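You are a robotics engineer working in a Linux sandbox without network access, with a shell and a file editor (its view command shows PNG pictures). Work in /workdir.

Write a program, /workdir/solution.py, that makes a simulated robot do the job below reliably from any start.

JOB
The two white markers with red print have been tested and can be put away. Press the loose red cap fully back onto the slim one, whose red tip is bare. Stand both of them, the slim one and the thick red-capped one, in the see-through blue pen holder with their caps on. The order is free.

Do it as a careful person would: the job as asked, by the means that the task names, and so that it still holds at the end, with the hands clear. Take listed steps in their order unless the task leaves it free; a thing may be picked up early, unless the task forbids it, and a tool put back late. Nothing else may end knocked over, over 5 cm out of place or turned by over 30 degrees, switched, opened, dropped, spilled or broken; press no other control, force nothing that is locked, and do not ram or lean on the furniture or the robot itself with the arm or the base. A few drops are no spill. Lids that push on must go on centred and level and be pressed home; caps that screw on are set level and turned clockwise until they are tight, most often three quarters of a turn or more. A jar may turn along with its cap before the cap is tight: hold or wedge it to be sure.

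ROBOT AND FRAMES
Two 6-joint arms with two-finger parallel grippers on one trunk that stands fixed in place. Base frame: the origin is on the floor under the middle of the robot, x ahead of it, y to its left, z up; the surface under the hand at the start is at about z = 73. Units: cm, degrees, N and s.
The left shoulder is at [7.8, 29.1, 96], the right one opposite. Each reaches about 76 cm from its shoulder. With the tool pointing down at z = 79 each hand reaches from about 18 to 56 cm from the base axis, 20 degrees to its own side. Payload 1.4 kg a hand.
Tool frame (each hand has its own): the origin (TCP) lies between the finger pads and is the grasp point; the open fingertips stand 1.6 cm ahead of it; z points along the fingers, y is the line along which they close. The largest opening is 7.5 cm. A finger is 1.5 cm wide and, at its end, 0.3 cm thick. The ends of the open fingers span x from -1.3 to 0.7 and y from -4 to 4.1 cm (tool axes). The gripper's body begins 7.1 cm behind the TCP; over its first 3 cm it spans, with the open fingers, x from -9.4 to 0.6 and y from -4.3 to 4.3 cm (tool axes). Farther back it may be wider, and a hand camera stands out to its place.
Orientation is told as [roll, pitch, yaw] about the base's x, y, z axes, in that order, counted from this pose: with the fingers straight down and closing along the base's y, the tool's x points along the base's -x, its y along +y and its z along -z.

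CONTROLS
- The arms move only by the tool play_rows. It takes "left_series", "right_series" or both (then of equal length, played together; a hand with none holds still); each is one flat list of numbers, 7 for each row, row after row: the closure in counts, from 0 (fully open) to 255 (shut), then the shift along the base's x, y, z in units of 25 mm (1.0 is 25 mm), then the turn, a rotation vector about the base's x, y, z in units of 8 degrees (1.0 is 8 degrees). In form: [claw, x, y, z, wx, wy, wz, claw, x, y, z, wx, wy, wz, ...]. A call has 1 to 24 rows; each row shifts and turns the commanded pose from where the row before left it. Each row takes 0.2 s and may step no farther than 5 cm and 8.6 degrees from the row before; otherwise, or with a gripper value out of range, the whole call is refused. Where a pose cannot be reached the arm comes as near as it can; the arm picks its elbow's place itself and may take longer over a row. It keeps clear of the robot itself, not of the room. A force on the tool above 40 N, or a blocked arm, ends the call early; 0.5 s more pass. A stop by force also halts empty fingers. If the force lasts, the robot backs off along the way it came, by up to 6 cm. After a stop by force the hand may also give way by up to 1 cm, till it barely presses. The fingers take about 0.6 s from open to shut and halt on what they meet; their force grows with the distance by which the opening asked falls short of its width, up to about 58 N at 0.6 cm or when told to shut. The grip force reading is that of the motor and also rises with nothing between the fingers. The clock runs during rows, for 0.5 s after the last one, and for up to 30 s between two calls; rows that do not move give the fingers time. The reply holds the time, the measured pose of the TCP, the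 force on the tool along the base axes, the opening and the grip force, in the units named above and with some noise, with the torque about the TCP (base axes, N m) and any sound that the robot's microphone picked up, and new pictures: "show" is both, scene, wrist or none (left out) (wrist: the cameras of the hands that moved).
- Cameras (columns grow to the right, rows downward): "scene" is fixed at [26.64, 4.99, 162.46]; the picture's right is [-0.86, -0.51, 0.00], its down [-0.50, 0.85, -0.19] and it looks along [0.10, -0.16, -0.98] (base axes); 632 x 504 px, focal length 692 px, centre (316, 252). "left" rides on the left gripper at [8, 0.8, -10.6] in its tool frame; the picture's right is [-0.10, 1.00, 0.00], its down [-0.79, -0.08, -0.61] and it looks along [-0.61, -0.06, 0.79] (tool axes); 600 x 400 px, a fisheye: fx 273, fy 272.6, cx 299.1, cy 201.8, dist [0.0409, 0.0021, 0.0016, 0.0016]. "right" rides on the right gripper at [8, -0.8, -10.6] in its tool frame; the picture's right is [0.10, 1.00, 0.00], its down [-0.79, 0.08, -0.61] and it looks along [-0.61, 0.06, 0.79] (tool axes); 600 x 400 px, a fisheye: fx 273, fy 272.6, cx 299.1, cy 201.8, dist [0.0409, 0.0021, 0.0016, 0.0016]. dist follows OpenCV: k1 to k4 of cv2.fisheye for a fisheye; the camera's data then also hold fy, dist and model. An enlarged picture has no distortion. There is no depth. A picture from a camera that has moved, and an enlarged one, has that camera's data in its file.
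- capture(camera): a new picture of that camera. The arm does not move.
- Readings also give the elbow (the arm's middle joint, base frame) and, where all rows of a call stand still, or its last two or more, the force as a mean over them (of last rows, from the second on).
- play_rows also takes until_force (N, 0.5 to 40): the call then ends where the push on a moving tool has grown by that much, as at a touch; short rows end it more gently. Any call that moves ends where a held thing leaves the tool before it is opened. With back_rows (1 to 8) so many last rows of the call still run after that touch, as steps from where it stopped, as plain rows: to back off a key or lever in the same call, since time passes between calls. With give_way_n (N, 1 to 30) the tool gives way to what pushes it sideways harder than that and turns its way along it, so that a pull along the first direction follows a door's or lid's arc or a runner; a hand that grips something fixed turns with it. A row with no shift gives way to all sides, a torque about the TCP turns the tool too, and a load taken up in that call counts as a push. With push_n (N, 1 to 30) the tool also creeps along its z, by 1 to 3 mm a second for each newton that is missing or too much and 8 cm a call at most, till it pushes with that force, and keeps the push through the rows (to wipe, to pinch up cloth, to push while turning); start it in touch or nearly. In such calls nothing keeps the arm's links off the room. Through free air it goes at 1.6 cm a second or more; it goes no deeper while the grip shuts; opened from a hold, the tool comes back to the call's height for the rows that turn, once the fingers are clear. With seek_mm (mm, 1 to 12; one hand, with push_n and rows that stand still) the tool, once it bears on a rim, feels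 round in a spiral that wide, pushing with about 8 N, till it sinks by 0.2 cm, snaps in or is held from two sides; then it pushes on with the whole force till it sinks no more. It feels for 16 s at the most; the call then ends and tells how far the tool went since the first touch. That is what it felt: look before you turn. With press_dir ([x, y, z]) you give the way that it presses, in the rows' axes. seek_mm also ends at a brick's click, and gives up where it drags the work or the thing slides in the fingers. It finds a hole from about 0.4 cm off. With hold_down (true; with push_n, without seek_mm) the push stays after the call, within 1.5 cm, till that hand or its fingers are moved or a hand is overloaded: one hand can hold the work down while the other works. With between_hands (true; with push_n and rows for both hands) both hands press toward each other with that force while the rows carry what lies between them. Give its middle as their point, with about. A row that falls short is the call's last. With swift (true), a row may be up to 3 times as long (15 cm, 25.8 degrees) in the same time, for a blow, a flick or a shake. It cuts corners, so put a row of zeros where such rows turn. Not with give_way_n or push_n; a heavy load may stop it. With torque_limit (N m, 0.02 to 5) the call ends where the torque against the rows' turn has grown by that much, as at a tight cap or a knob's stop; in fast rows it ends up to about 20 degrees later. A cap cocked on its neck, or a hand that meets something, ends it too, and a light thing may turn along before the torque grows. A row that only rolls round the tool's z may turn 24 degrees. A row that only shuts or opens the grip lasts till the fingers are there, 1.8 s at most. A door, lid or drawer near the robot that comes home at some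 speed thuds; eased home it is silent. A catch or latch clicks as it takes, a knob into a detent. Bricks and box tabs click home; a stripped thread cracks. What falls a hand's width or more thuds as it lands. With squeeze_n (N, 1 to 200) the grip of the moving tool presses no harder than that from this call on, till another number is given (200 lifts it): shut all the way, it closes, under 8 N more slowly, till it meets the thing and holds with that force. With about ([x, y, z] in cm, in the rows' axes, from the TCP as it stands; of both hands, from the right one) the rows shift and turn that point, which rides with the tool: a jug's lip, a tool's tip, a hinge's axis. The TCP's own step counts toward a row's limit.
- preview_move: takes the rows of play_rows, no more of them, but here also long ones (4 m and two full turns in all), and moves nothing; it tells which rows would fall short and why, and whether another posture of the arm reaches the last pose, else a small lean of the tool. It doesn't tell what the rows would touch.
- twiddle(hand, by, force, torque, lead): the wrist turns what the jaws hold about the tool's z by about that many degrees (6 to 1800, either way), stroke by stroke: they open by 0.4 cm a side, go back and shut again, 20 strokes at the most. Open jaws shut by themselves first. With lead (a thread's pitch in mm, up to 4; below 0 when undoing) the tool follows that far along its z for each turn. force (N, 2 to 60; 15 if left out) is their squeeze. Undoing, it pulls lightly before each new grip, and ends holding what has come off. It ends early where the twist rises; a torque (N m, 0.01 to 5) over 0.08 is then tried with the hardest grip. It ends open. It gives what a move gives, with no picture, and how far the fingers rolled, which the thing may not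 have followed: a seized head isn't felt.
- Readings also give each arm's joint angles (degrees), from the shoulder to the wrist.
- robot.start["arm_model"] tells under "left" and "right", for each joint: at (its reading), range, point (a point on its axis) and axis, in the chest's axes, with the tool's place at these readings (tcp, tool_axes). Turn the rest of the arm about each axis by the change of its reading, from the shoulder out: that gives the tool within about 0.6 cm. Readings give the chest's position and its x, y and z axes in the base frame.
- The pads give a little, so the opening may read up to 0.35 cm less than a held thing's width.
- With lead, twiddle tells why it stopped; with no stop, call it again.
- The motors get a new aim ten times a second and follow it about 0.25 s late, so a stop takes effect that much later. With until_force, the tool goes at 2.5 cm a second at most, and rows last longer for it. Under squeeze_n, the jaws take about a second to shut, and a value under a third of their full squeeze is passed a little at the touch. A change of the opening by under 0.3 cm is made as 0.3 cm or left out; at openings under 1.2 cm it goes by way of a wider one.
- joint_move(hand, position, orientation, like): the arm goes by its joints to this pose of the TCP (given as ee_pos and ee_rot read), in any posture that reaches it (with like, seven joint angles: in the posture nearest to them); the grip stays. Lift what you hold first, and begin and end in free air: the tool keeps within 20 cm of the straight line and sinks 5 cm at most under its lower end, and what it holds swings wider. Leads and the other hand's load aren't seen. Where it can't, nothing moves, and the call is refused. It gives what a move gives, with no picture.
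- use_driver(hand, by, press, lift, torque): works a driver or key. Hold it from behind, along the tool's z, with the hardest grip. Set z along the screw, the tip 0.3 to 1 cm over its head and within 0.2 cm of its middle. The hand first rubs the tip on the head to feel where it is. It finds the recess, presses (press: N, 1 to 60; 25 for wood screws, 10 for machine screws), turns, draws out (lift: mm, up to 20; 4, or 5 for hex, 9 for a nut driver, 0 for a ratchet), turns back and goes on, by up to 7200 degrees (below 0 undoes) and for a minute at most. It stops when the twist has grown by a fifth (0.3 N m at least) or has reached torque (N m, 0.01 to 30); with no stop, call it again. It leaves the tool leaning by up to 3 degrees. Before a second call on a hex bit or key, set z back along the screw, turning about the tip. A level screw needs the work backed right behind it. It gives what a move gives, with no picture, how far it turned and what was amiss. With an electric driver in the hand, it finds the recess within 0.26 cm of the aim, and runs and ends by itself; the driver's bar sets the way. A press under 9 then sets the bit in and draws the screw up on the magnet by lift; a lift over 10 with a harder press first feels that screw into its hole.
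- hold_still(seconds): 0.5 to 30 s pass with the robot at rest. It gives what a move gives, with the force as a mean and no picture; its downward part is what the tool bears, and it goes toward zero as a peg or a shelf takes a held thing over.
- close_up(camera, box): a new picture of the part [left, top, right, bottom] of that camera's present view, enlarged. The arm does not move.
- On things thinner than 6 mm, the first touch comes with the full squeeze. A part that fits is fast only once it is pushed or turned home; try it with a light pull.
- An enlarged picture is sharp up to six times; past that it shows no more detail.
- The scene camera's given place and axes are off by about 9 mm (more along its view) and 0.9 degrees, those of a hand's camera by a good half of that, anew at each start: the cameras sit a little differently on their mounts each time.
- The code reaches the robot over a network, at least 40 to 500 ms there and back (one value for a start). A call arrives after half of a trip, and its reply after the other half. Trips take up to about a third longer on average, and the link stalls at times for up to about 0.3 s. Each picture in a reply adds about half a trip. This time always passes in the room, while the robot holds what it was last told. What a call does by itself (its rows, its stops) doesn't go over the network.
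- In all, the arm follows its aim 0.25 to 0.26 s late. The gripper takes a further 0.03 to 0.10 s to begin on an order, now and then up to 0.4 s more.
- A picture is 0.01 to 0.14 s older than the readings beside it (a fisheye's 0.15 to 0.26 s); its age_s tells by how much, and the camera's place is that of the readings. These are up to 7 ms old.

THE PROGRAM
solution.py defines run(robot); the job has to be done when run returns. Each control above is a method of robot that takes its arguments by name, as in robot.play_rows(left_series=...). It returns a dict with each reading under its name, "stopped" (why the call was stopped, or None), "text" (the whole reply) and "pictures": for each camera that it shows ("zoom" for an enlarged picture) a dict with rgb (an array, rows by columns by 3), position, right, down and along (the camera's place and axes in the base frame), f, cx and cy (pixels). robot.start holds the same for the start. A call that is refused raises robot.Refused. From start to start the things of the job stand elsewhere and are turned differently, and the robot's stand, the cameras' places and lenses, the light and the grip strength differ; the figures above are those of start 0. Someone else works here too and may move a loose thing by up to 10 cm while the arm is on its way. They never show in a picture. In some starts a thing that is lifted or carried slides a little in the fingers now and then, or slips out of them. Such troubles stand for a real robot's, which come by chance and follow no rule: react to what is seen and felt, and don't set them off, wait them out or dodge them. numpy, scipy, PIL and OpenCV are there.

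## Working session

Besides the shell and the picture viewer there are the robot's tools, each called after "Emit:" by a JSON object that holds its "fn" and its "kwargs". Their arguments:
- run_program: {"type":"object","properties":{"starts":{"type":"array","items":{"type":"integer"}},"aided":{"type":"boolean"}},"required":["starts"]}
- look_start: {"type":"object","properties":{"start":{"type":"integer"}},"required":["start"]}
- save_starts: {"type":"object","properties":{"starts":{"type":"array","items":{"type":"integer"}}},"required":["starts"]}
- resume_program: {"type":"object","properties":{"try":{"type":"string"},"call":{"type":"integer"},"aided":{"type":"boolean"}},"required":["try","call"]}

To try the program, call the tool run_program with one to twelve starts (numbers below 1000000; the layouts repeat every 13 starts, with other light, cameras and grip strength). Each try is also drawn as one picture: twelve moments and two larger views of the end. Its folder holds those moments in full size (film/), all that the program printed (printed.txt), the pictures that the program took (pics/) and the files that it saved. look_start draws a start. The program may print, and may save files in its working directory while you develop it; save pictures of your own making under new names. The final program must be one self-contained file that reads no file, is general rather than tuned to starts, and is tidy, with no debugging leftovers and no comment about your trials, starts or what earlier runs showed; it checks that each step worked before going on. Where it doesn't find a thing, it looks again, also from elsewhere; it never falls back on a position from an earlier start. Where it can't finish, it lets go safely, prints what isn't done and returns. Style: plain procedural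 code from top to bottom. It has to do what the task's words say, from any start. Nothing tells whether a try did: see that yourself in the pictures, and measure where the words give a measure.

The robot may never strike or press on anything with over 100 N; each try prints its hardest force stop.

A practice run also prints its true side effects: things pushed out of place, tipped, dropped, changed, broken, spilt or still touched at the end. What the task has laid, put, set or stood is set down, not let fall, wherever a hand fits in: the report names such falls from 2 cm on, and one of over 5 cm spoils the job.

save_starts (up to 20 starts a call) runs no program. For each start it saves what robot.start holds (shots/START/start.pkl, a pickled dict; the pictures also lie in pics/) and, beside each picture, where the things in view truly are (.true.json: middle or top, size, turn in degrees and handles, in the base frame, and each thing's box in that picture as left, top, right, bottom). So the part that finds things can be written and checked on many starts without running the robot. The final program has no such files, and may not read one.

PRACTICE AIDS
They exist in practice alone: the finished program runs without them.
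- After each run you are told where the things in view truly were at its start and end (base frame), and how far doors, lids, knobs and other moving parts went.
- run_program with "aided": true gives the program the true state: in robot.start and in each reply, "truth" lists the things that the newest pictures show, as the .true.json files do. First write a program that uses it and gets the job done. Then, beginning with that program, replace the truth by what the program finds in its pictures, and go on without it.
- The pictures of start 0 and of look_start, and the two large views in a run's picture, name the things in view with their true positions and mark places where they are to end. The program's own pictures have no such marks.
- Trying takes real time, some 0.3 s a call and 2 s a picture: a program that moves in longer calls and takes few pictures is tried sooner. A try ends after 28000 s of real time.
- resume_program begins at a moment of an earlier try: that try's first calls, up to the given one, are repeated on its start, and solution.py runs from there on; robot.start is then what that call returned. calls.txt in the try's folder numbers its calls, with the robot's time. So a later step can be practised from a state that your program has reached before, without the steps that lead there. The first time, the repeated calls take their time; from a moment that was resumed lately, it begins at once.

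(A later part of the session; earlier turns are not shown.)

```bash
cd /workdir && cat src/c_motion.py src/d_look.py
```

```text
# ---------------------------------------------------------------- the arms

PAD = np.array([-0.3, 0.0, 1.0])  # tool frame: where the fingertips hold a round thing
OPENING = 4.0  # of the fingers, to take a thing or let it go


def link_angles(arm, pose):
    """The six angles of the arm's links for a pose of the tool; NaN out of reach."""
    p, R = pose
    wrist = p + R @ arm["wrist"] - arm["base"]
    bearing = np.arctan2(wrist[1], wrist[0])
    out = np.array([np.cos(bearing), np.sin(bearing), 0.0])
    z = R[:, 2]
    pitch = np.arctan2(z @ out, z[2]) % (2 * np.pi)
    upper, fore, last = arm["links"]
    r, h = wrist @ out - arm["shoulder"] - last * np.sin(pitch), wrist[2] - last * np.cos(pitch)
    d = np.hypot(r, h)
    if not abs(upper - fore) < d < upper + fore:
        return np.full(6, np.nan)
    shoulder = np.arctan2(r, h) - np.arccos((upper ** 2 + d ** 2 - fore ** 2) / (2 * upper * d))
    elbow = np.pi - np.arccos((upper ** 2 + fore ** 2 - d ** 2) / (2 * upper * fore))
    unrolled = out * np.cos(pitch) - UP * np.sin(pitch)
    swing = np.arcsin(np.clip(z[1] * out[0] - z[0] * out[1], -1, 1))
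    roll = np.arctan2(-unrolled @ R[:, 1], unrolled @ R[:, 0])
    return np.degrees([bearing, shoulder, elbow, pitch - shoulder - elbow, swing, roll])


def make_arm(start, hand):
    model = start["arm_model"][hand]
    chest, origin = np.array(start["chest axes"]).T, np.array(start["chest position"])
    points = np.array(model["point"])[JOINTS] @ chest.T + origin
    axes = unit(np.array(model["axis"])[JOINTS] @ chest.T)
    pose = chest @ model["tcp"] + origin, Rotation.from_matrix(chest @ np.array(model["tool_axes"]).T).as_matrix()
    wrist, z = points[5] + axes[5] * ((points[4] - points[5]) @ axes[5]), pose[1][:, 2]
    arm = {"at": np.array(model["at"])[JOINTS], "range": np.array(model["range"])[JOINTS], "points": points,
           "axes": axes, "pose": pose, "wrist": pose[1].T @ (wrist - pose[0]),
           "base": np.r_[points[0, :2], points[1, 2]], "shoulder": np.linalg.norm((points[1] - points[0])[:2]),
           "links": np.linalg.norm(np.diff([points[1], points[2], points[3], wrist], axis=0), axis=1),
           "sign": np.sign([axes[0, 2], 1, 1, 1, axes[4] @ np.cross(z, axes[1]), axes[5] @ z])}
    arm["zero"] = arm["at"] - arm["sign"] * link_angles(arm, pose)
    return arm


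def joints_for(hand, pose):
    arm = state["arm"][hand]
    return arm["zero"] + arm["sign"] * link_angles(arm, pose)


def chain(hand, joints):
    """The tool's pose at these joint angles, and each joint's place and axis."""
    arm = state["arm"][hand]
    turns = Rotation.from_rotvec(arm["axes"] * np.radians(joints - arm["at"])[:, None]).as_matrix()
    R, t, points, axes = np.eye(3), np.zeros(3), [], []
    for point, axis, Q in zip(arm["points"], arm["axes"], turns):
        points.append(R @ point + t)
        axes.append(R @ axis)
        R, t = R @ Q, t + R @ (point - Q @ point)
    return (R @ arm["pose"][0] + t, R @ arm["pose"][1]), np.array(points), np.array(axes)


def joint_margin(hand, pose):
    """Degrees to the nearest joint limit or to a stretched elbow."""
    joints, limits = joints_for(hand, pose), state["arm"][hand]["range"]
    margins = np.minimum(joints - limits[:, 0], limits[:, 1] - joints) - [0, 0, 24, 0, 0, 0]
    return -99.0 if np.isnan(margins).any() else float(margins.min())


def hand_pose(hand):
    reply = state["reply"]
    R = Rotation.from_euler("xyz", reply[hand + "_ee_rot"], degrees=True).as_matrix() @ DOWN
    return np.array(reply[hand + "_ee_pos"], float), R


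def finger_gap(hand):
    return float(state["reply"][hand + "_finger_gap"])


def raised(pose, height):
    return pose[0] + UP * height, pose[1]


def other_hand(hand):
    return HANDS[1 - HANDS.index(hand)]


# ---------------------------------------------------------------- keeping clear

def hand_spheres(gap, held=None):
    """The hand as spheres (x, y, z, radius) in the tool frame; the first two are the fingertips."""
    finger = [(-0.3, 1.0, 0.3), (0.0, -0.5, 0.5), (-1.2, -0.5, 0.5), (-0.1, -2.3, 0.75), (-2.6, -2.3, 0.6),
              (-0.4, -4.2, 1.05), (-2.6, -4.2, 1.0), (-4.8, -4.2, 0.9)] + [(x, -6.1, 1.3) for x in (-0.6, -3.1, -5.6, -8.1)]
    spheres = [(x, side * (gap / 2 + r), z, r) for x, z, r in finger for side in (-1, 1)]
    spheres += [(x, y, -8.4, 1.5) for x in (-0.8, -3.2, -5.6, -8.0) for y in (-2.9, 0, 2.9)]
    spheres += [(-4.4, 0, -12, 3.5), (-4.4, 0, -16.6, 5), (-4.4, 0, -23, 6), (2, 0, -12.5, 1.3), (5, 0, -12, 1.3), (8.6, 0, -11.4, 2.4)]
    if held:
        spheres += [(*along(held, s), RADIUS[held["name"]]) for s in np.linspace(0.5, LENGTH[held["name"]] - 0.5, 7)]
    return np.array(spheres)


def placed_spheres(spheres, pose):
    return pose[0] + spheres[:, :3] @ pose[1].T, spheres[:, 3]


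def outside(out, over):
    """The distance to a block for points so far out from its side and over its top."""
    return np.where((out > 0) & (over > 0), np.hypot(out, over), np.maximum(out, over))


def clearance(points, radii, ignore=None):
    """The least distance from these spheres to the robot's plate, the wall, the holder and the job's things."""
    distances = [outside(points[:, 0] - PLATE_EDGE, points[:, 2] - PLATE_TOP), points[:, 1] - RIGHT_LIMIT]
    if state["holder"]:
        top = state["holder"]["top"]
        distances.append(outside(np.linalg.norm((points - top)[:, :2], axis=1) - HOLDER_RADIUS, points[:, 2] - RIM))
        for offset in state["stored"].values():
            distances.append(segment_distance(points, top + offset, top + offset + 1.7 * UP) - 2.0)
    for name, thing in state["things"].items():
        if name != ignore:
            distances.append(segment_distance(points, *ends(thing)) - RADIUS[name])
    return float(np.min(np.array(distances) - radii))


def distance_between(first, second):
    """The least distance between two sets of placed spheres."""
    return float(np.min(np.linalg.norm(first[0][:, None] - second[0], axis=2) - first[1][:, None] - second[1]))


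# ---------------------------------------------------------------- moving

def play(hand, poses, rest=0, **options):
    """Take the aim through these poses, a row for each. False if the arm stopped short or lost what it held."""
    rows, (p0, R0) = [], state["aim"][hand]
    for p, R in poses:
        rows.append([state["claw"][hand], *((p - p0) / 2.5), *(turn_vector(R @ R0.T) / 8)])
        p0, R0 = p, R
    rows += [[state["claw"][hand], 0, 0, 0, 0, 0, 0]] * rest
    state["aim"][hand] = p0, R0
    for i in range(0, len(rows), 24):
        series = [float(v) for row in rows[i:i + 24] for v in row]
        reply = state["reply"] = state["robot"].play_rows(**{hand + "_series": series}, **options)
        debug_reply(hand, reply)
        dropped = [side for side in HANDS if state["held"][side] and finger_gap(side) < 0.6]
        for side in dropped:
            state["held"][side] = None
        if reply["stopped"] or "out of reach" in reply["text"] or (dropped and i + 24 < len(rows)):
            state["aim"][hand] = hand_pose(hand)
            return False
        if dropped:
            return False
    return True


def move(hand, pose, step=2.0):
    """Take the aim along a straight line."""
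    p0, R0 = state["aim"][hand]
    shift, swing = pose[0] - p0, turn_vector(pose[1] @ R0.T)
    n = int(max(np.linalg.norm(shift) / step, np.linalg.norm(swing) / 6)) + 1
    return play(hand, [(p0 + shift * i / n, Rotation.from_rotvec(np.radians(swing) * i / n).as_matrix() @ R0)
                       for i in range(1, n + 1)])


def steer(hand, pose, step=1.0):
    """Move the aim by as much as the measured pose is off the wanted one."""
    (p, R), (aim_p, aim_R) = hand_pose(hand), state["aim"][hand]
    return move(hand, (aim_p + pose[0] - p, pose[1] @ R.T @ aim_R), step)


def settle(hand, pose, tolerance=0.12, tries=4):
    """Bring the measured pose to the wanted one, against the joints' friction."""
    for _ in range(tries):
        p, R = hand_pose(hand)
        if np.linalg.norm(pose[0] - p) < tolerance and np.linalg.norm(turn_vector(pose[1] @ R.T)) < 8 * tolerance:
            break
        if not steer(hand, pose) or np.linalg.norm(state["aim"][hand][0] - hand_pose(hand)[0]) > 2.0:
            return False
    return True


def set_opening(hand, gap):
    """The fingers go to this opening with the hand's next move."""
    state["claw"][hand] = 255 * (1 - gap / 7.5)


def grip(hand, gap, squeeze=200):
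    """Open the fingers to gap, or shut them with 0."""
    set_opening(hand, gap)
    play(hand, [], 2, squeeze_n=squeeze)


def joint_path(hand, poses):
    """Row-sized steps from pose to pose, even in the joints; None if one is out of reach."""
    path = []
    for a, b in zip(poses, poses[1:]):
        qa, qb = joints_for(hand, a), joints_for(hand, b)
        if np.isnan(qa + qb).any():
            return None
        if np.abs(qb - qa).max() < 0.01:
            continue
        n = int(max(np.abs(qb - qa).max() / 9, np.linalg.norm(b[0] - a[0]) / 3.5)) + 1
        while True:
            leg = [chain(hand, qa + (qb - qa) * i / n)[0] for i in range(1, n)] + [b]
            if all(np.linalg.norm(d[0] - c[0]) < 3.8 and np.trace(d[1] @ c[1].T) > 1 + 2 * np.cos(np.radians(8.4))
                   for c, d in zip([a] + leg, leg)):
                break
            n += 1 + n // 10
        path += leg
    return path


def lifted(hand, pose, spheres, floor):
    """The pose raised till all of the hand is above floor, drawn toward the shoulder if reach needs it."""
    points, radii = placed_spheres(spheres, pose)
    p, R = raised(pose, max(0.0, floor - np.min(points[:, 2] - radii)))
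    inward = unit(across(state["arm"][hand]["base"] - p, UP))
    options = [(p + inward * d, R) for d in (0, 2, 4, 7, 10, 14, -3, -6)]
    return next((o for o in options if joint_margin(hand, o) > 0), pose)


def parking_pose(hand):
    side = 1 if hand == "left" else -1
    place = [31.0, side * 24.0, 88.0] if state["held"][hand] else [25.0, side * 30.0, 95.0]
    return np.array(place), turn([0, 1, 0], -10) @ DOWN


def travel(hand, goal):
    """Go to a pose over the things on the desk, by the shortest of a few ways that keeps clear."""
    if joint_margin(hand, goal) < 0:
        return False
    start, other = state["aim"][hand], other_hand(hand)
    spheres = hand_spheres(max(finger_gap(hand), 7.5 * (1 - state["claw"][hand] / 255)), state["held"][hand])
    neighbour = placed_spheres(hand_spheres(finger_gap(other), state["held"][other]), hand_pose(other))

    def room(pose):
        points, radii = placed_spheres(spheres, pose)
        return np.array([clearance(points, radii), distance_between((points, radii), neighbour),
                         np.min(points[:, 2] - radii) - DESK - 6])

    wanted = np.minimum(3.0, np.minimum(room(start), room(goal)) - 0.3)
    best, best_room = None, -np.inf
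    for floor, detour in [(9, 0), (13, 0), (18, 0), (24, 0), (18, 1)]:
        stops = [start, lifted(hand, start, spheres, DESK + floor)] + [raised(parking_pose(hand), 6)] * detour
        path = joint_path(hand, stops + [lifted(hand, goal, spheres, DESK + floor), goal])
        if path is not None:
            spare = min(np.min(room(pose) - wanted) for pose in [start] + path)
            if spare > best_room:
                best, best_room = path, spare
            if spare >= 0:
                break
    debug("travel", hand, goal[0], "rows", best and len(best), "spare", best_room)
    return best_room > -1.5 and play(hand, best)


def park(hand):
    if not state["held"][hand]:
        set_opening(hand, max(OPENING, finger_gap(hand)))
    if np.linalg.norm(state["aim"][hand][0] - parking_pose(hand)[0]) > 1 and not travel(hand, parking_pose(hand)):
        move(hand, raised(hand_pose(hand), 5))
        travel(hand, parking_pose(hand))


def lower(hand, pose, beyond, step=0.4):
    """Go straight down to the pose and at most `beyond` farther, till something bears the hand.

    Returns how far above the pose the hand came to rest; None if the arm was stopped."""
    free_lags = []
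    while True:
        before = hand_pose(hand)[0]
        if before[2] < pose[0][2] - beyond:
            return float(before[2] - pose[0][2])
        aim_p, aim_R = state["aim"][hand]
        usual = np.median(free_lags) if free_lags else 0.25
        correction = np.clip(0.6 * (pose[0] - before), -0.25, 0.25) * [1, 1, 0] * (before[2] - aim_p[2] < usual + 0.3)
        if not move(hand, (aim_p + correction - UP * step, aim_R)):
            return None
        height = hand_pose(hand)[0][2]
        lag = height - state["aim"][hand][0][2]
        if before[2] - height > 0.6 * step:
            free_lags.append(lag)
        if lag > 1.6 or (before[2] - height < 0.4 * step and lag > max(0.75, usual + 0.5)):
            return float(height - pose[0][2])


def pushing_aim(hand, pose, point, force):
    """The aim that makes the soft joints hold the pose while the hand pushes at a point with that force (N)."""
    joints = joints_for(hand, pose)
    (p0, R0), places, axes = chain(hand, joints)
    torques = np.cross(axes, (point - places) / 100) @ force
    p, R = chain(hand, joints + np.degrees(torques / STIFFNESS))[0]
    return pose[0] + p - p0, R @ R0.T @ pose[1]


# ---------------------------------------------------------------- looking

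def look(camera):
    reply = state["robot"].capture(camera=camera)
    debug_count(reply)
    return make_view(reply["pictures"][camera])


def camera_view(camera, pose=None):
    """A camera's data as it stands now, or with its hand at that pose."""
    view = state["robot"].start["pictures"][camera]
    if camera not in HANDS:
        return view
    (p, R), (offset, axes) = pose or hand_pose(camera), state["lens"][camera]
    right, down, ahead = axes @ R.T
    return dict(view, position=p + R @ offset, right=right, down=down, along=ahead)


def look_closely(camera, points, margin):
    """An enlarged view of these points, with margin (cm) all round; the plain view if they fill it."""
    view, points = camera_view(camera), np.array(points)
    pixels, size = project(view, points), np.array(view["rgb"].shape[1::-1])
    pad = margin / pixel_size(view, points.mean(0))
    low, high = np.maximum(pixels.min(0) - pad, 0), np.minimum(pixels.max(0) + pad, size)
    if np.min(high - low) < 12 or np.max(high - low) > 330:
        return look(camera)
    reply = state["robot"].close_up(camera=camera, box=[int(v) for v in (*low, *high)])
    debug_count(reply)
    return make_view(reply["pictures"]["zoom"])


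def viewing_pose(hand, target, bearing, slope, distance):
    """The pose from which the hand's camera sees the target along that bearing, looking down at that slope."""
    def sight(degrees):
        return heading(bearing) * np.cos(np.radians(degrees)) - UP * np.sin(np.radians(degrees))

    offset, axes = state["lens"][hand]
    ahead, right = sight(slope - 20), heading(bearing + 90)
    R = Rotation.from_matrix(np.array([right, np.cross(ahead, right), ahead]).T @ axes).as_matrix()
    return target - distance * sight(slope) - R @ offset, R


def on_desk(thing, view):
    """The thing slid along the line of sight to where it rests on the desk."""
    name, ray = thing["name"], middle(thing) - view["position"]
    height, axis = (LENGTH[name] / 2, UP) if stands(thing) else (RADIUS[name], unit(across(thing["axis"], UP)))
    centre = view["position"] + ray * (DESK + height - view["position"][2]) / ray[2]
    return make_thing(name, centre - axis * LENGTH[name] / 2, axis, thing["score"])


def is_taken(view, guess):
    """Is the guess's red part just the sight of another thing that is known?"""
    pixel = project(view, along(guess, LENGTH[guess["name"]] - (0.4 if guess["name"] == "bare" else 2.1)))
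    known = [ends(thing) for thing in state["things"].values()]
    known += [ends(to_base(state["held"][hand], hand_pose(hand))) for hand in HANDS if state["held"][hand]]
    reaches = [1.3] * len(known)
    if state["stored"] and state["holder"]:
        known.append([state["holder"]["top"] - 8 * UP, state["holder"]["top"] + 2 * UP])
        reaches.append(HOLDER_RADIUS)
    return any(segment_distance(pixel, *project(view, line)) * pixel_size(view, line[1]) < reach
               for line, reach in zip(known, reaches))


def find_thing(camera, view, name):
    """The thing as it lies or stands on the desk; None if this camera does not show it."""
    guesses = rough_guesses(view, name, False) + (rough_guesses(view, name, True) if name == "cap" else [])
    guesses = sorted((g for g in guesses if g["score"] > 0.2 and not is_taken(view, g)), key=lambda g: -g["score"])
    fits = []
    for guess in guesses[:4]:
        if fits and max(fit["score"] for fit in fits) > SURE:
            break
        close = look_closely(camera, ends(guess), 2.5)
        fits.append(on_desk(fit_thing(close, guess, [0.6, 0.5, 0.8], [2 if stands(guess) else 6, 2], [0.4, 0.2, 0.1]), close))
        debug("   find", camera, "rough", guess["score"], show(fits[-1]))
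    return max((fit for fit in fits if fit["score"] > SEEN), key=lambda fit: fit["score"], default=None)


def find_holder(camera, view):
    for spot in blue_spots(view):
        close = look_closely(camera, [spot], 9)
        holder = fit_holder(close, spot, 4, 3 if camera in HANDS else 0.7)
        debug("   holder", holder)
        if holder["score"] > HOLDER_SEEN:
            ray = holder["top"] - close["position"]
            return dict(holder, top=holder["top"] + ray * (RIM - holder["top"][2]) / ray[2])
    return None


def lookouts():
    """Poses from which the hands' cameras see the working part of the desk."""
    return [(hand, viewing_pose(hand, np.array([x, y, DESK]), bearing, 60, 32))
            for hand, x, y, bearing in [("right", 46, -12, 20), ("left", 46, 8, -25), ("right", 56, -8, 25), ("left", 54, 18, -10)]]


def survey(names, wanted):
    """Look for the holder and these things with the scene camera; if a wanted one is missing, with the hands' too."""
    for hand in HANDS:
        park(hand)
    state["things"], state["holder"] = {}, None
    for camera, pose in [("scene", None)] + lookouts():
        if pose and not travel(camera, pose):
            continue
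        view = look(camera)
        state["holder"] = state["holder"] or find_holder(camera, view)
        for name in names:
            thing = state["things"].get(name) or find_thing(camera, view, name)
            if thing:
                state["things"][name] = thing
        if pose:
            park(camera)
        else:
            state["free"] = free_desk(view, state["things"].values())
        if state["holder"] and all(name in state["things"] for name in wanted):
            return


def check_grip(hand):
    """Measure how the held thing sits in the fingers. False if it is not there."""
    if not state["held"][hand]:
        return False
    pose = hand_pose(hand)
    guess = to_base(state["held"][hand], pose)
    view = look_closely(hand, ends(guess), 2)
    fit = fit_thing(view, guess, [0.6, 0.25, 0.2], [2, 4], [0.4, 0.2, 0.1, 0.05], normal=pose[1][:, 1])
    debug("   grip", hand, state["held"][hand], "->", to_tool(fit, pose), "gap", finger_gap(hand))
    if fit["score"] > HELD:
        state["held"][hand] = to_tool(fit, pose)
    return fit["score"] > HELD
```

```bash
cd /workdir && cat src/e_plan.py
```

```text
# ---------------------------------------------------------------- choosing grips and places

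def grip_at(name, s, slope):
    """A thing in the tool frame, pinched at s, its axis turned by slope from the tool's x toward the wrist."""
    axis = np.array([np.cos(np.radians(slope)), 0.0, -np.sin(np.radians(slope))])
    return make_thing(name, PAD - s * axis, axis)


def placing_pose(held, foot, axis, side):
    """The tool's pose that puts the held thing there, with the fingers closing along side."""
    R = frame(axis, side) @ frame(held["axis"], [0, 1, 0]).T
    return foot - R @ held["foot"], R


def closing_sides(held, thing):
    """Directions in which the fingers may close on a thing on the desk, each with a cost."""
    if stands(thing):
        return [(0.0, side) for side in heading(np.arange(0, 360, 10.0))]
    level = np.cross(thing["axis"], UP) * np.sign(held["axis"][0])
    return [(abs(roll) / 25, turn(thing["axis"], roll) @ level) for roll in (0, -10, 10)]


def free_room(points):
    """The least distance from these points to where the desk is not bare."""
    cells = np.clip((2 * np.array(points)[:, :2] + [0, 100]).astype(int), 0, np.array(state["free"].shape) - 1)
    return float(state["free"][cells[:, 0], cells[:, 1]].min())


def risk(hand, pose, rise, spheres, ignore=None):
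    """How cramped the hand is at the pose, and its joints up to `rise` over it; infinite where it cannot be."""
    joints = joint_margin(hand, pose)
    if joints < 2:
        return np.inf
    points, radii = placed_spheres(spheres, pose)
    margins = np.array([(min(joints, joint_margin(hand, raised(pose, rise))) - 2) / 5,
                        (clearance(points, radii, ignore) - 0.2) / 0.8,
                        (np.min((points[:, 2] - radii)[6:]) - DESK - 0.2) / 0.8])
    return float(np.exp(-margins).sum()) if margins.min() > 0 else np.inf


def cheapest(options):
    """The option whose first item, its cost, is least; None if none is feasible. After failures the choice varies."""
    return min((option for option in options if option[0] < np.inf), default=None,
               key=lambda option: option[0] + 0.5 * state["failures"] * state["dice"].random())


def best_grasp(thing, grips):
    """Of the grips (cost, hand, thing in the tool frame), the easiest here: cost, hand, grip and closing side."""
    spheres, options = hand_spheres(OPENING), []
    for later, hand, held in grips:
        for extra, side in closing_sides(held, thing):
            pose = placing_pose(held, thing["foot"], thing["axis"], side)
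            cost = later + extra + risk(hand, pose, 7, spheres, thing["name"])
            if cost < np.inf:
                options.append((cost + 0.5 * np.exp(-free_room(placed_spheres(spheres[:2], pose)[0])), hand, held, side))
    return cheapest(options)


def best_place(hand, grips):
    """Where to put the held thing down so that it can be taken with one of the grips: cost and tool pose."""
    held, spheres, options = state["held"][hand], hand_spheres(OPENING), []
    name, standing = held["name"], abs(held["axis"][2]) > 0.85
    for centre in level_grid(np.arange(29, 47, 4.0), np.arange(-18, 19, 4.0), DESK).reshape(-1, 3):
        for axis in [UP] if standing else heading(np.arange(0, 360, 30.0)):
            thing = make_thing(name, centre if standing else centre + RADIUS[name] * UP - axis * LENGTH[name] / 2, axis)
            points = np.linspace(*ends(thing), 6)
            room = min(free_room(points) + 1, clearance(points, np.zeros(6)))
            for extra, side in closing_sides(held, thing)[::3] * (room > 1):
                pose = placing_pose(held, thing["foot"], axis, side)
                cost = risk(hand, pose, 5, spheres) + 2 * np.exp(1 - room / 1.5)
                options.append((cost + np.linalg.norm(pose[0] - hand_pose(hand)[0]) / 200, pose, thing))
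    ranked = []
    for cost, pose, thing in sorted((o for o in options if o[0] < np.inf), key=lambda option: option[0])[:120]:
        again = best_grasp(thing, grips)
        ranked.append((cost + (again[0] if again else 5 + angle(thing["axis"], [0, -1, 0]) / 30), pose))
    return cheapest(ranked)


def compartments(holder):
    """Offsets from the holder's axis to the middle of each of its empty compartments."""
    offsets = 2.46 * heading(holder["spin"] + (SPOKES + np.r_[SPOKES[1:], 360]) / 2)
    return [o for o in offsets if all(np.linalg.norm(o - used) > 1.8 for used in state["stored"].values())]


def best_insertion(hand, held):
    """How to stand the held marker in the holder: cost, the compartment's offset and the closing side."""
    spheres, options = hand_spheres(OPENING - 1), []
    for offset in compartments(state["holder"]):
        foot = state["holder"]["top"] + offset - (RIM - HOLDER_FLOOR) * UP
        for side in heading(np.arange(0, 360, 10.0)):
            pose = placing_pose(held, foot, UP, side)
            cost = risk(hand, pose, 17, spheres)
            if cost < np.inf:
                cost += 0.5 * risk(hand, (pose[0] - 5 * pose[1][:, 2], pose[1]), 4, spheres)
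                options.append((cost + 0.03 * (2.46 - offset @ pose[1][:, 2]) * (not state["stored"]), offset, side))
    return cheapest(options)


def storing_grips(name):
    """Grips by the cap's end that let a hand stand the marker in the holder."""
    grips = [(hand, grip_at(name, LENGTH[name] - 1.4, slope)) for hand in HANDS for slope in (156, 164, 172)]
    plans = [best_insertion(hand, held) for hand, held in grips]
    return [(plan[0], *grip) for plan, grip in zip(plans, grips) if plan]


def arm_spheres(hand, pose, gap, held=None):
    """The hand at a pose and, with ample girth, its forearm."""
    points, radii = placed_spheres(hand_spheres(gap, held), pose)
    places = chain(hand, joints_for(hand, pose))[1]
    return np.r_[points, np.linspace(places[2], places[3], 4)], np.r_[radii, [8.0] * 4]


def best_lookout(hand, working_pose):
    """From where the hand's camera watches the other hand work over the holder: cost and tool pose."""
    worker, spheres, options = other_hand(hand), hand_spheres(7.5), []
    busy = arm_spheres(worker, working_pose, OPENING, state["held"][worker])
    ahead = unit(across(working_pose[1][:, 2], UP))
    for bearing in np.arange(-110, 111, 10.0):
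        for slope in (30, 38, 46):
            for distance in (26, 30, 34, 40):
                pose = viewing_pose(hand, state["holder"]["top"], bearing, slope, distance)
                cost = risk(hand, pose, 0, spheres)
                if cost < np.inf:
                    room = distance_between(arm_spheres(hand, pose, 7.5), busy)
                    cost += np.exp((3 - room) / 1.5) + (heading(bearing) @ ahead) ** 2 + distance / 30 + abs(slope - 38) / 60
                    options.append((cost if room > 3 else np.inf, pose))
    return cheapest(options)


def best_capping():
    """Where the right hand stands the marker and how the left brings the cap: cost, spot and both closing sides."""
    marker, cap = state["held"]["right"], state["held"]["left"]
    spheres, options = hand_spheres(1.2), []
    cap_sides = np.arange(-55, -29, 5.0) if abs(cap["axis"][2]) > 0.85 else np.arange(135, 180, 5.0)
    for spot in level_grid(np.arange(27, 40, 2.0), np.arange(-8, 11, 2.0), DESK).reshape(-1, 3):
        if np.linalg.norm((spot - state["arm"]["right"]["base"])[:2]) < 36:
            continue  # the right elbow would rise into the left hand's way
        for marker_side in heading(np.arange(18, 31, 4.0)):
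            below = placing_pose(marker, spot, UP, marker_side)
            cost = risk("right", below, 4, spheres) + np.exp(1.5 - free_room([spot]))
            cost += 0.5 * np.exp(-free_room([below[0] + below[1] @ [-9.4, 0, -7.1]]) / 2)
            for cap_side in heading(cap_sides) if cost < np.inf else []:
                above = placing_pose(cap, spot + SHOULDER * UP, UP, cap_side)
                room = distance_between(placed_spheres(spheres, below), placed_spheres(spheres, above))
                options.append((cost + risk("left", above, 8, spheres) + 2 * np.exp(-room), spot, marker_side, cap_side))
    return cheapest(options)
```

```bash
cd /workdir && cat src/f_job.py src/g_run.py
```

```text
# ---------------------------------------------------------------- taking and putting down

def pick(hand, held, side):
    """Take a thing off the desk with that grip, guided by the hand's camera."""
    name = held["name"]
    thing = state["things"][name]
    set_opening(hand, OPENING)
    if not travel(hand, raised(placing_pose(held, thing["foot"], thing["axis"], side), 7)):
        return False
    for spread, bands in [(1.3, [0.9, 0.5, 0.25, 0.12]), (0.4, [0.4, 0.2, 0.1, 0.06])]:
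        view = look_closely(hand, ends(thing), 2.5 + 2 * spread)
        thing = fit_thing(view, thing, [spread, spread, 0.6] if not stands(thing) else [0.6, spread, spread],
                          [3, 3] if stands(thing) else [2 + 2 * spread, 2], bands)
        debug("   pick", show(thing), "at", hand_pose(hand)[0])
        if thing["score"] < SEEN:
            return False
        pose = placing_pose(held, thing["foot"], thing["axis"], side)
        if not steer(hand, raised(pose, 3 if spread > 1 else 1.5), 1.5):
            return False
    if not settle(hand, raised(pose, 1.5), 0.25, 2):
        return False
    if stands(thing):
        arrived = steer(hand, pose) and settle(hand, pose, 0.2, 2)
        grip(hand, 0 if arrived else OPENING, 20)
    else:
        height = lower(hand, pose, 1.3)
        debug("   touch", height)
        arrived = height is not None and height < 1.0
        arrived = arrived and move(hand, raised(state["aim"][hand], 0.3))
    if arrived:
        grip(hand, 0)
    debug("   gap", finger_gap(hand))
    if not arrived or abs(finger_gap(hand) - 2 * RADIUS[name] + 0.1) > 0.35:
        grip(hand, OPENING)
        move(hand, raised(hand_pose(hand), 5))
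        return False
    del state["things"][name]
    state["held"][hand] = held
    move(hand, raised(hand_pose(hand), 4.5), 1.5)
    if state["held"][hand] and not check_grip(hand):
        set_down(hand, pose)
    return state["held"][hand] is not None


def set_down(hand, pose):
    """From just above the pose, lower the held thing till the desk bears it, let go and rise."""
    steer(hand, raised(pose, 1.8))
    height = lower(hand, pose, 1.5)
    debug("   set down", height)
    move(hand, raised(state["aim"][hand], 0.4))
    state["held"][hand] = None
    grip(hand, OPENING)
    move(hand, raised(hand_pose(hand), 5), 1.5)


def put_down(hand, grips):
    """Put the held thing on a free part of the desk, if possible where one of the grips can take it."""
    place = best_place(hand, grips)
    debug("put down", place and place[0])
    if place and travel(hand, raised(place[1], 4)):
        set_down(hand, place[1])
    return not state["held"][hand]


def take(name, grips):
    """Take the thing with one of the grips. Where none can reach it, lay it better for the next attempt."""
    thing = state["things"][name]
    grasp = best_grasp(thing, grips)
    debug("take", name, grasp)
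    if grasp:
        return pick(*grasp[1:])
    holds = [(2.6, 100), (2.6, 112)] if stands(thing) else [(LENGTH[name] * part, slope) for part in (0.35, 0.5, 0.65)
                                                           for slope in (-15, 0, 20, 160, 180, 195)]
    grasp = best_grasp(thing, [(0.0, hand, grip_at(name, *hold)) for hand in HANDS if not state["held"][hand] for hold in holds])
    debug("stage", name, grasp)
    if grasp and pick(*grasp[1:]):
        put_down(grasp[1], grips)
    return False


def holding(name):
    """The hand that holds the thing, if any."""
    return next((hand for hand in HANDS if state["held"][hand] and state["held"][hand]["name"] == name), None)


def find_again(wanted):
    """Survey the desk for all that should lie on it. True if the holder and the wanted things are known."""
    names = [name for name in ("thick", "slim") if name not in state["stored"] and (name == "thick" or state["capped"])]
    names += [] if state["capped"] else ["bare", "cap"]
    survey([name for name in names if not holding(name)], [name for name in wanted if not holding(name)])
    debug("SURVEY", state["holder"] and state["holder"]["top"], [show(t) for t in state["things"].values()])
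    debug_truth("red ink", "slim permanent marker cap", "pen holder")
    return state["holder"] is not None and all(name in state["things"] or holding(name) for name in wanted)


# ---------------------------------------------------------------- the cap onto the slim marker

def sight_of_cap(cap, spread):
    """Where the cap is beside the standing marker, by both hands' cameras; None if they do not show it.

    Each camera tells how the two are offset across its line of sight. Returns the marker and the cap."""
    marker = to_base(state["held"]["right"], hand_pose("right"))
    own_cap = to_base(state["held"]["left"], hand_pose("left"))
    tip, bands = (SHOULDER - 0.6, NIB), [0.3, 0.15, 0.08, 0.04]

    first = look_closely("right", [along(marker, 8.5), along(cap, 3)], 1 + 2 * spread)
    normal = np.cross(UP, along(marker, NIB) - first["position"])
    marker = fit_thing(first, marker, [0.15, 0.15, 0.1], [1.5, 1], bands, normal, tip)
    cap = fit_thing(first, cap, [spread] * 3, [4, 2], [spread] + bands, normal)

    guess = dict(marker, foot=marker["foot"] + own_cap["foot"] - cap["foot"])
    second = look_closely("left", [along(guess, 8.5), along(own_cap, 3)], 1.5)
    normal = np.cross(UP, own_cap["foot"] - second["position"])
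    own_cap = fit_thing(second, own_cap, [0.15, 0.15, 0.1], [2, 1], bands, normal)
    guess = fit_thing(second, guess, [0.3, 0.5, 0.1], [0, 0], bands, normal, (11.3, NIB))
    nib_score = guess["score"]
    pivot = along(guess, NIB)
    tilted = fit_thing(second, guess, [0.05, 0.15, 0.1], [3, 0], bands[1:], normal, tip)
    debug("   sight", show(marker), show(cap), show(own_cap), show(guess), show(tilted))
    if min(marker["score"], cap["score"], own_cap["score"]) < SEEN or nib_score < HELD:
        return None

    rows, values, slopes, tilts = [], [], [], []
    for view, mouth, nib, lean in [(first, cap["foot"], along(marker, NIB), cap["axis"] - marker["axis"]),
                                   (second, own_cap["foot"], pivot, own_cap["axis"] - tilted["axis"])]:
        _, upward, sideways = frame(unit((mouth if view is first else nib) - view["position"]), UP).T
        rows += [sideways, 0.3 * upward]
        values += [sideways @ (mouth - nib), 0.3 * upward @ (mouth - nib)]
        slopes.append(sideways)
        tilts.append(sideways @ lean)
    offset = np.linalg.lstsq(np.array(rows), np.array(values), rcond=None)[0]
    lean = np.linalg.lstsq(np.array(slopes), np.array(tilts) * [1, tilted["score"] > SEEN], rcond=None)[0]
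    debug("   offset", offset, "resid", np.array(rows) @ offset - values, "tilts", np.degrees(tilts), "lean", np.degrees(lean))
    return marker, make_thing("cap", along(marker, NIB) + offset, marker["axis"] + lean)


def align_cap(side):
    """Bring the cap's mouth just over the nib. Returns the left tool's pose for the cap home, and the marker."""
    cap = to_base(state["held"]["left"], hand_pose("left"))
    for look_number in range(6):
        sight = sight_of_cap(cap, 0.3 if look_number else 0.8)
        if not sight:
            return None
        marker, cap = sight
        held = to_tool(cap, hand_pose("left"))
        offset = cap["foot"] - along(marker, NIB)
        miss, gap = np.linalg.norm(across(offset, marker["axis"])), offset @ marker["axis"]
        debug("align", look_number, "miss", miss, "gap", gap, "angle", angle(cap["axis"], marker["axis"]))
        debug_truth("red ink slim permanent marker", "slim permanent marker cap")
        if gap < 1.3 and miss < 0.22 and angle(cap["axis"], marker["axis"]) < 4:
            return placing_pose(held, along(marker, SHOULDER), marker["axis"], side), marker
        pose = placing_pose(held, along(marker, NIB + 0.9), marker["axis"], side)
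        if not settle("left", pose, 0.08):
            return None
        cap = to_base(held, hand_pose("left"))
    return None


def slide_cap(home, axis):
    """Lower the cap along the marker's axis till something bears it. Returns how far it is from home."""
    free_lags = []
    for _ in range(20):
        (before, R), (aim_p, aim_R) = hand_pose("left"), state["aim"]["left"]
        correction = np.clip(0.6 * across(home[0] - before, axis), -0.15, 0.15)
        if not move("left", (aim_p + correction - 0.35 * axis, aim_R)):
            return None
        place = hand_pose("left")[0]
        sunk, lag = (before - place) @ axis, (place - state["aim"]["left"][0]) @ axis
        debug("   slide", (place - home[0]) @ axis, across(place - home[0], axis), "lag", lag, "R", hand_pose("right")[0])
        if sunk > 0.2:
            free_lags.append(lag)
        if sunk < 0.14 and lag > max(0.7, np.median(free_lags or [0.25]) + 0.5):
            break
    return float((hand_pose("left")[0] - home[0]) @ axis)


def press_cap(axis):
    """Push the cap along the marker's axis, harder step by step, and ease off again."""
    start, drift = hand_pose("left"), np.zeros(3)
    mouth = to_base(state["held"]["left"], start)["foot"]
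    for force in (8, 14, 20, 26, 32):
        place = hand_pose("left")[0]
        drift += 0.5 * across(start[0] - place, axis)
        sunk = (start[0] - place) @ axis
        pressed = move("left", pushing_aim("left", (start[0] + drift - axis * sunk, start[1]), mouth, -force * axis), 1.0)
        debug("   press", force, hand_pose("left")[0] - start[0], turn_vector(hand_pose("left")[1] @ start[1].T), "F", state["reply"]["left_ft_force"], "R", hand_pose("right")[0])
        debug_truth("red ink slim permanent marker", "slim permanent marker cap")
        if not pressed:
            break
    move("left", (hand_pose("left")[0] * axis @ np.ones(3) * axis + across(start[0], axis), start[1]), 1.0)


def cap_seat(marker):
    """How far from the marker's butt the cap's mouth is, by the right hand's camera."""
    marker = to_base(marker, hand_pose("right"))
    guess = make_thing("cap", along(marker, SHOULDER + 0.4), marker["axis"])
    view = look_closely("right", [along(marker, 8), along(guess, CAP_LENGTH)], 1)
    normal = np.cross(UP, guess["foot"] - view["position"])
    cap = fit_thing(view, guess, [0.6, 0.1, 0.0], [2, 0], [0.4, 0.2, 0.1, 0.05], normal, (0, 2.2))
    debug("   seat", show(cap), (cap["foot"] - marker["foot"]) @ marker["axis"])
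    return (cap["foot"] - marker["foot"]) @ marker["axis"] if cap["score"] > SEEN else np.inf


def cap_marker():
    """One attempt to press the cap onto the slim marker and lay that down."""
    if not find_again(["bare", "cap"]):
        return False
    if not holding("cap"):
        holds = [(2.6, 112), (2.6, 118)] if stands(state["things"]["cap"]) else [(3.0, 20), (3.0, 28)]
        if not take("cap", [(0.3 * i, "left", grip_at("cap", *hold)) for i, hold in enumerate(holds)]):
            return False
        park("left")
    if not holding("bare") and not take("bare", [(0.0, "right", grip_at("bare", 7.5, 20))]):
        return False
    plan = holding("cap") == "left" and holding("bare") == "right" and best_capping()
    debug("capping", plan)
    if not plan:
        return False
    _, spot, marker_side, cap_side = plan

    if not (travel("right", raised(placing_pose(state["held"]["right"], spot, UP, marker_side), 3)) and check_grip("right")):
        return False
    pose = placing_pose(state["held"]["right"], spot, UP, marker_side)
    height = lower("right", pose, 1.5) if steer("right", raised(pose, 1.5)) else None
    debug("stand", height)
    if height is None or abs(height) > 1.5:
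        return False
    over_nib = to_base(state["held"]["right"], hand_pose("right"))["foot"] + (NIB + 2.6) * UP
    if not (travel("left", placing_pose(state["held"]["left"], over_nib, UP, cap_side)) and check_grip("left")):
        return False
    debug_save("align")
    aligned = align_cap(cap_side)
    if aligned:
        home, marker = aligned
        held = to_tool(marker, hand_pose("right"))
        short = slide_cap(home, marker["axis"])
        debug("short", short, cap_seat(held))
        if short is not None and short < 1.4:
            press_cap(marker["axis"])
            state["capped"] = cap_seat(held) < SHOULDER + 0.35
    if not state["capped"]:
        move("left", raised(hand_pose("left"), 6), 1.0)
        return False
    state["held"] = {"left": None, "right": dict(state["held"]["right"], name="slim")}
    grip("left", OPENING)
    move("left", raised(hand_pose("left"), 5))
    park("left")
    put_down("right", storing_grips("slim"))
    return True


# ---------------------------------------------------------------- a marker into the holder

def sight_of_holder(hand, on_rim):
    """The holder as placed for the hand that carries the marker, seen by the other hand; None if it is not seen."""
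    marker, top = to_base(state["held"][hand], hand_pose(hand)), state["holder"]["top"]
    view = look_closely(other_hand(hand), [top, *ends(marker)], 7)
    holder = fit_holder(view, top, 6, 3)
    ray = unit(holder["top"] - view["position"])
    guess = dict(marker, foot=marker["foot"] + holder["top"] - top)
    seen = fit_thing(view, guess, [1.0, 1.5, 1.0], [4, 2], [1.0, 0.5, 0.25, 0.12, 0.08], np.cross(UP, ray), (0, 11.0))
    debug("   watch", holder, show(seen), "own", show(marker))
    if holder["score"] < HOLDER_SEEN or seen["score"] < HELD:
        return None
    top = marker["foot"] + holder["top"] - seen["foot"]
    depth = (marker["foot"][2] - top[2]) / ray[2] if on_rim else (RIM - top[2]) * ray[2]
    debug("   holder for hand", top, top + depth * ray, "butt", marker["foot"])
    debug_truth("red ink", "pen holder")
    return dict(holder, top=top + depth * ray)


def enter_holder(hand, offset, side):
    """Bring the marker's butt through the holder's rim. Returns the compartment's offset; None if it fails."""
    on_rim = False
    for _ in range(7):
        holder = sight_of_holder(hand, on_rim)
        if not holder or np.linalg.norm((holder["top"] - state["holder"]["top"])[:2]) > 4:
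            return None
        state["holder"] = holder
        offset = min(compartments(holder), key=lambda other: np.linalg.norm(other - offset))
        pose = placing_pose(state["held"][hand], holder["top"] + offset, UP, side)
        miss = hand_pose(hand)[0] - pose[0]
        debug("enter", "miss", miss, "offset", offset)
        if on_rim and not move(hand, raised(hand_pose(hand), 1.5)):
            return None
        if on_rim or np.linalg.norm(miss[:2]) > 0.6 or miss[2] > 2.2:
            if not (steer(hand, raised(pose, max(miss[2], 1.3))) and settle(hand, raised(pose, 1.3), 0.2, 3)):
                return None
            if not on_rim:
                continue
        height = lower(hand, pose, 1.5, 0.5)
        debug("   rim", height)
        if height is None:
            return None
        if height < -1.5:
            return offset
        on_rim = True
    return None


def stands_in_holder(camera, name):
    """Does the camera show the marker's cap standing out of its compartment?"""
    top = state["holder"]["top"]
    guess = make_thing(name, top + state["stored"][name] - (RIM - HOLDER_FLOOR) * UP, UP)
    view = look_closely(camera, [top, top + 4 * UP], 7)
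    normal = np.cross(UP, top - view["position"])
    fit = fit_thing(view, guess, [1.2, 1.8, 1.0], [8, 5], [0.9, 0.5, 0.25, 0.12], normal, (10.3, LENGTH[name]))
    debug("   in holder", camera, show(fit))
    return fit["score"] > SEEN


def store_marker(name):
    """One attempt to stand a capped marker in the holder."""
    if not find_again([name]):
        return False
    if not holding(name) and not take(name, storing_grips(name)):
        return False
    hand = holding(name)
    watcher = other_hand(hand)
    plan = best_insertion(hand, state["held"][hand])
    debug("insertion", hand, plan)
    if plan:
        _, offset, side = plan
        over = placing_pose(state["held"][hand], state["holder"]["top"] + offset + (5.5 if state["stored"] else 3) * UP, UP, side)
        plan = best_lookout(watcher, over)
        debug("lookout", plan)
    if not plan:
        put_down(hand, storing_grips(name))
        return False
    set_opening(watcher, 7.5)
    if not (travel(watcher, plan[1]) and travel(hand, over) and check_grip(hand)):
        return False
    debug_save("insert")
    offset = enter_holder(hand, offset, side)
    if offset is None:
        if state["held"][hand]:
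            move(hand, (np.r_[hand_pose(hand)[0][:2], over[0][2]], hand_pose(hand)[1]))
        return False

    bottom = placing_pose(state["held"][hand], state["holder"]["top"] + offset - (RIM - HOLDER_FLOOR) * UP, UP, side)
    for height in (6.5, 4, 1.5):
        if not steer(hand, raised(bottom, height)) or hand_pose(hand)[0][2] > bottom[0][2] + height + 0.8:
            break
    height = lower(hand, bottom, 1.5)
    debug("   floor", height)
    if state["held"][hand] and hand_pose(hand)[0][2] > bottom[0][2] + 1.8:
        move(hand, (np.r_[hand_pose(hand)[0][:2], over[0][2]], hand_pose(hand)[1]))
        return False
    move(hand, raised(state["aim"][hand], 0.5))
    state["held"][hand] = None
    state["stored"][name] = offset
    grip(hand, OPENING - 0.8)
    p, R = hand_pose(hand)
    move(hand, (p - 5 * R[:, 2] + UP, R), 1.0)
    if stands_in_holder(watcher, name):
        return True
    return name not in look_for_strays([name])


def look_for_strays(names):
    """Which of these markers lie on the desk after all? They no longer count as stored."""
    survey(names, [])
    for name in state["things"]:
        state["stored"].pop(name, None)
    return list(state["things"])


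# ---------------------------------------------------------------- the job

def begin(robot):
    start = robot.start
    state.clear()
    state.update(robot=robot, reply=start, things={}, holder=None, stored={}, capped=False, free=None,
                 failures=0, dice=np.random.default_rng(0),
                 arm={}, aim={}, claw={}, lens={}, held=dict.fromkeys(HANDS))
    for hand in HANDS:
        picture = start["pictures"][hand]
        p, R = state["aim"][hand] = hand_pose(hand)
        state["arm"][hand] = make_arm(start, hand)
        state["claw"][hand] = 0
        state["lens"][hand] = R.T @ (picture["position"] - p), camera_axes(picture) @ R


def attempt(step, *arguments):
    """Try a step till it works, six times at most."""
    for state["failures"] in range(3):
        if step(*arguments):
            return True
    return False


def run(robot):
    begin(robot)
    attempt(store_marker, "thick")
    if attempt(cap_marker):
        attempt(store_marker, "slim")
    for hand in HANDS:
        park(hand)
    look("scene")
    debug_truth("red ink", "slim permanent marker cap", "pen holder")
```

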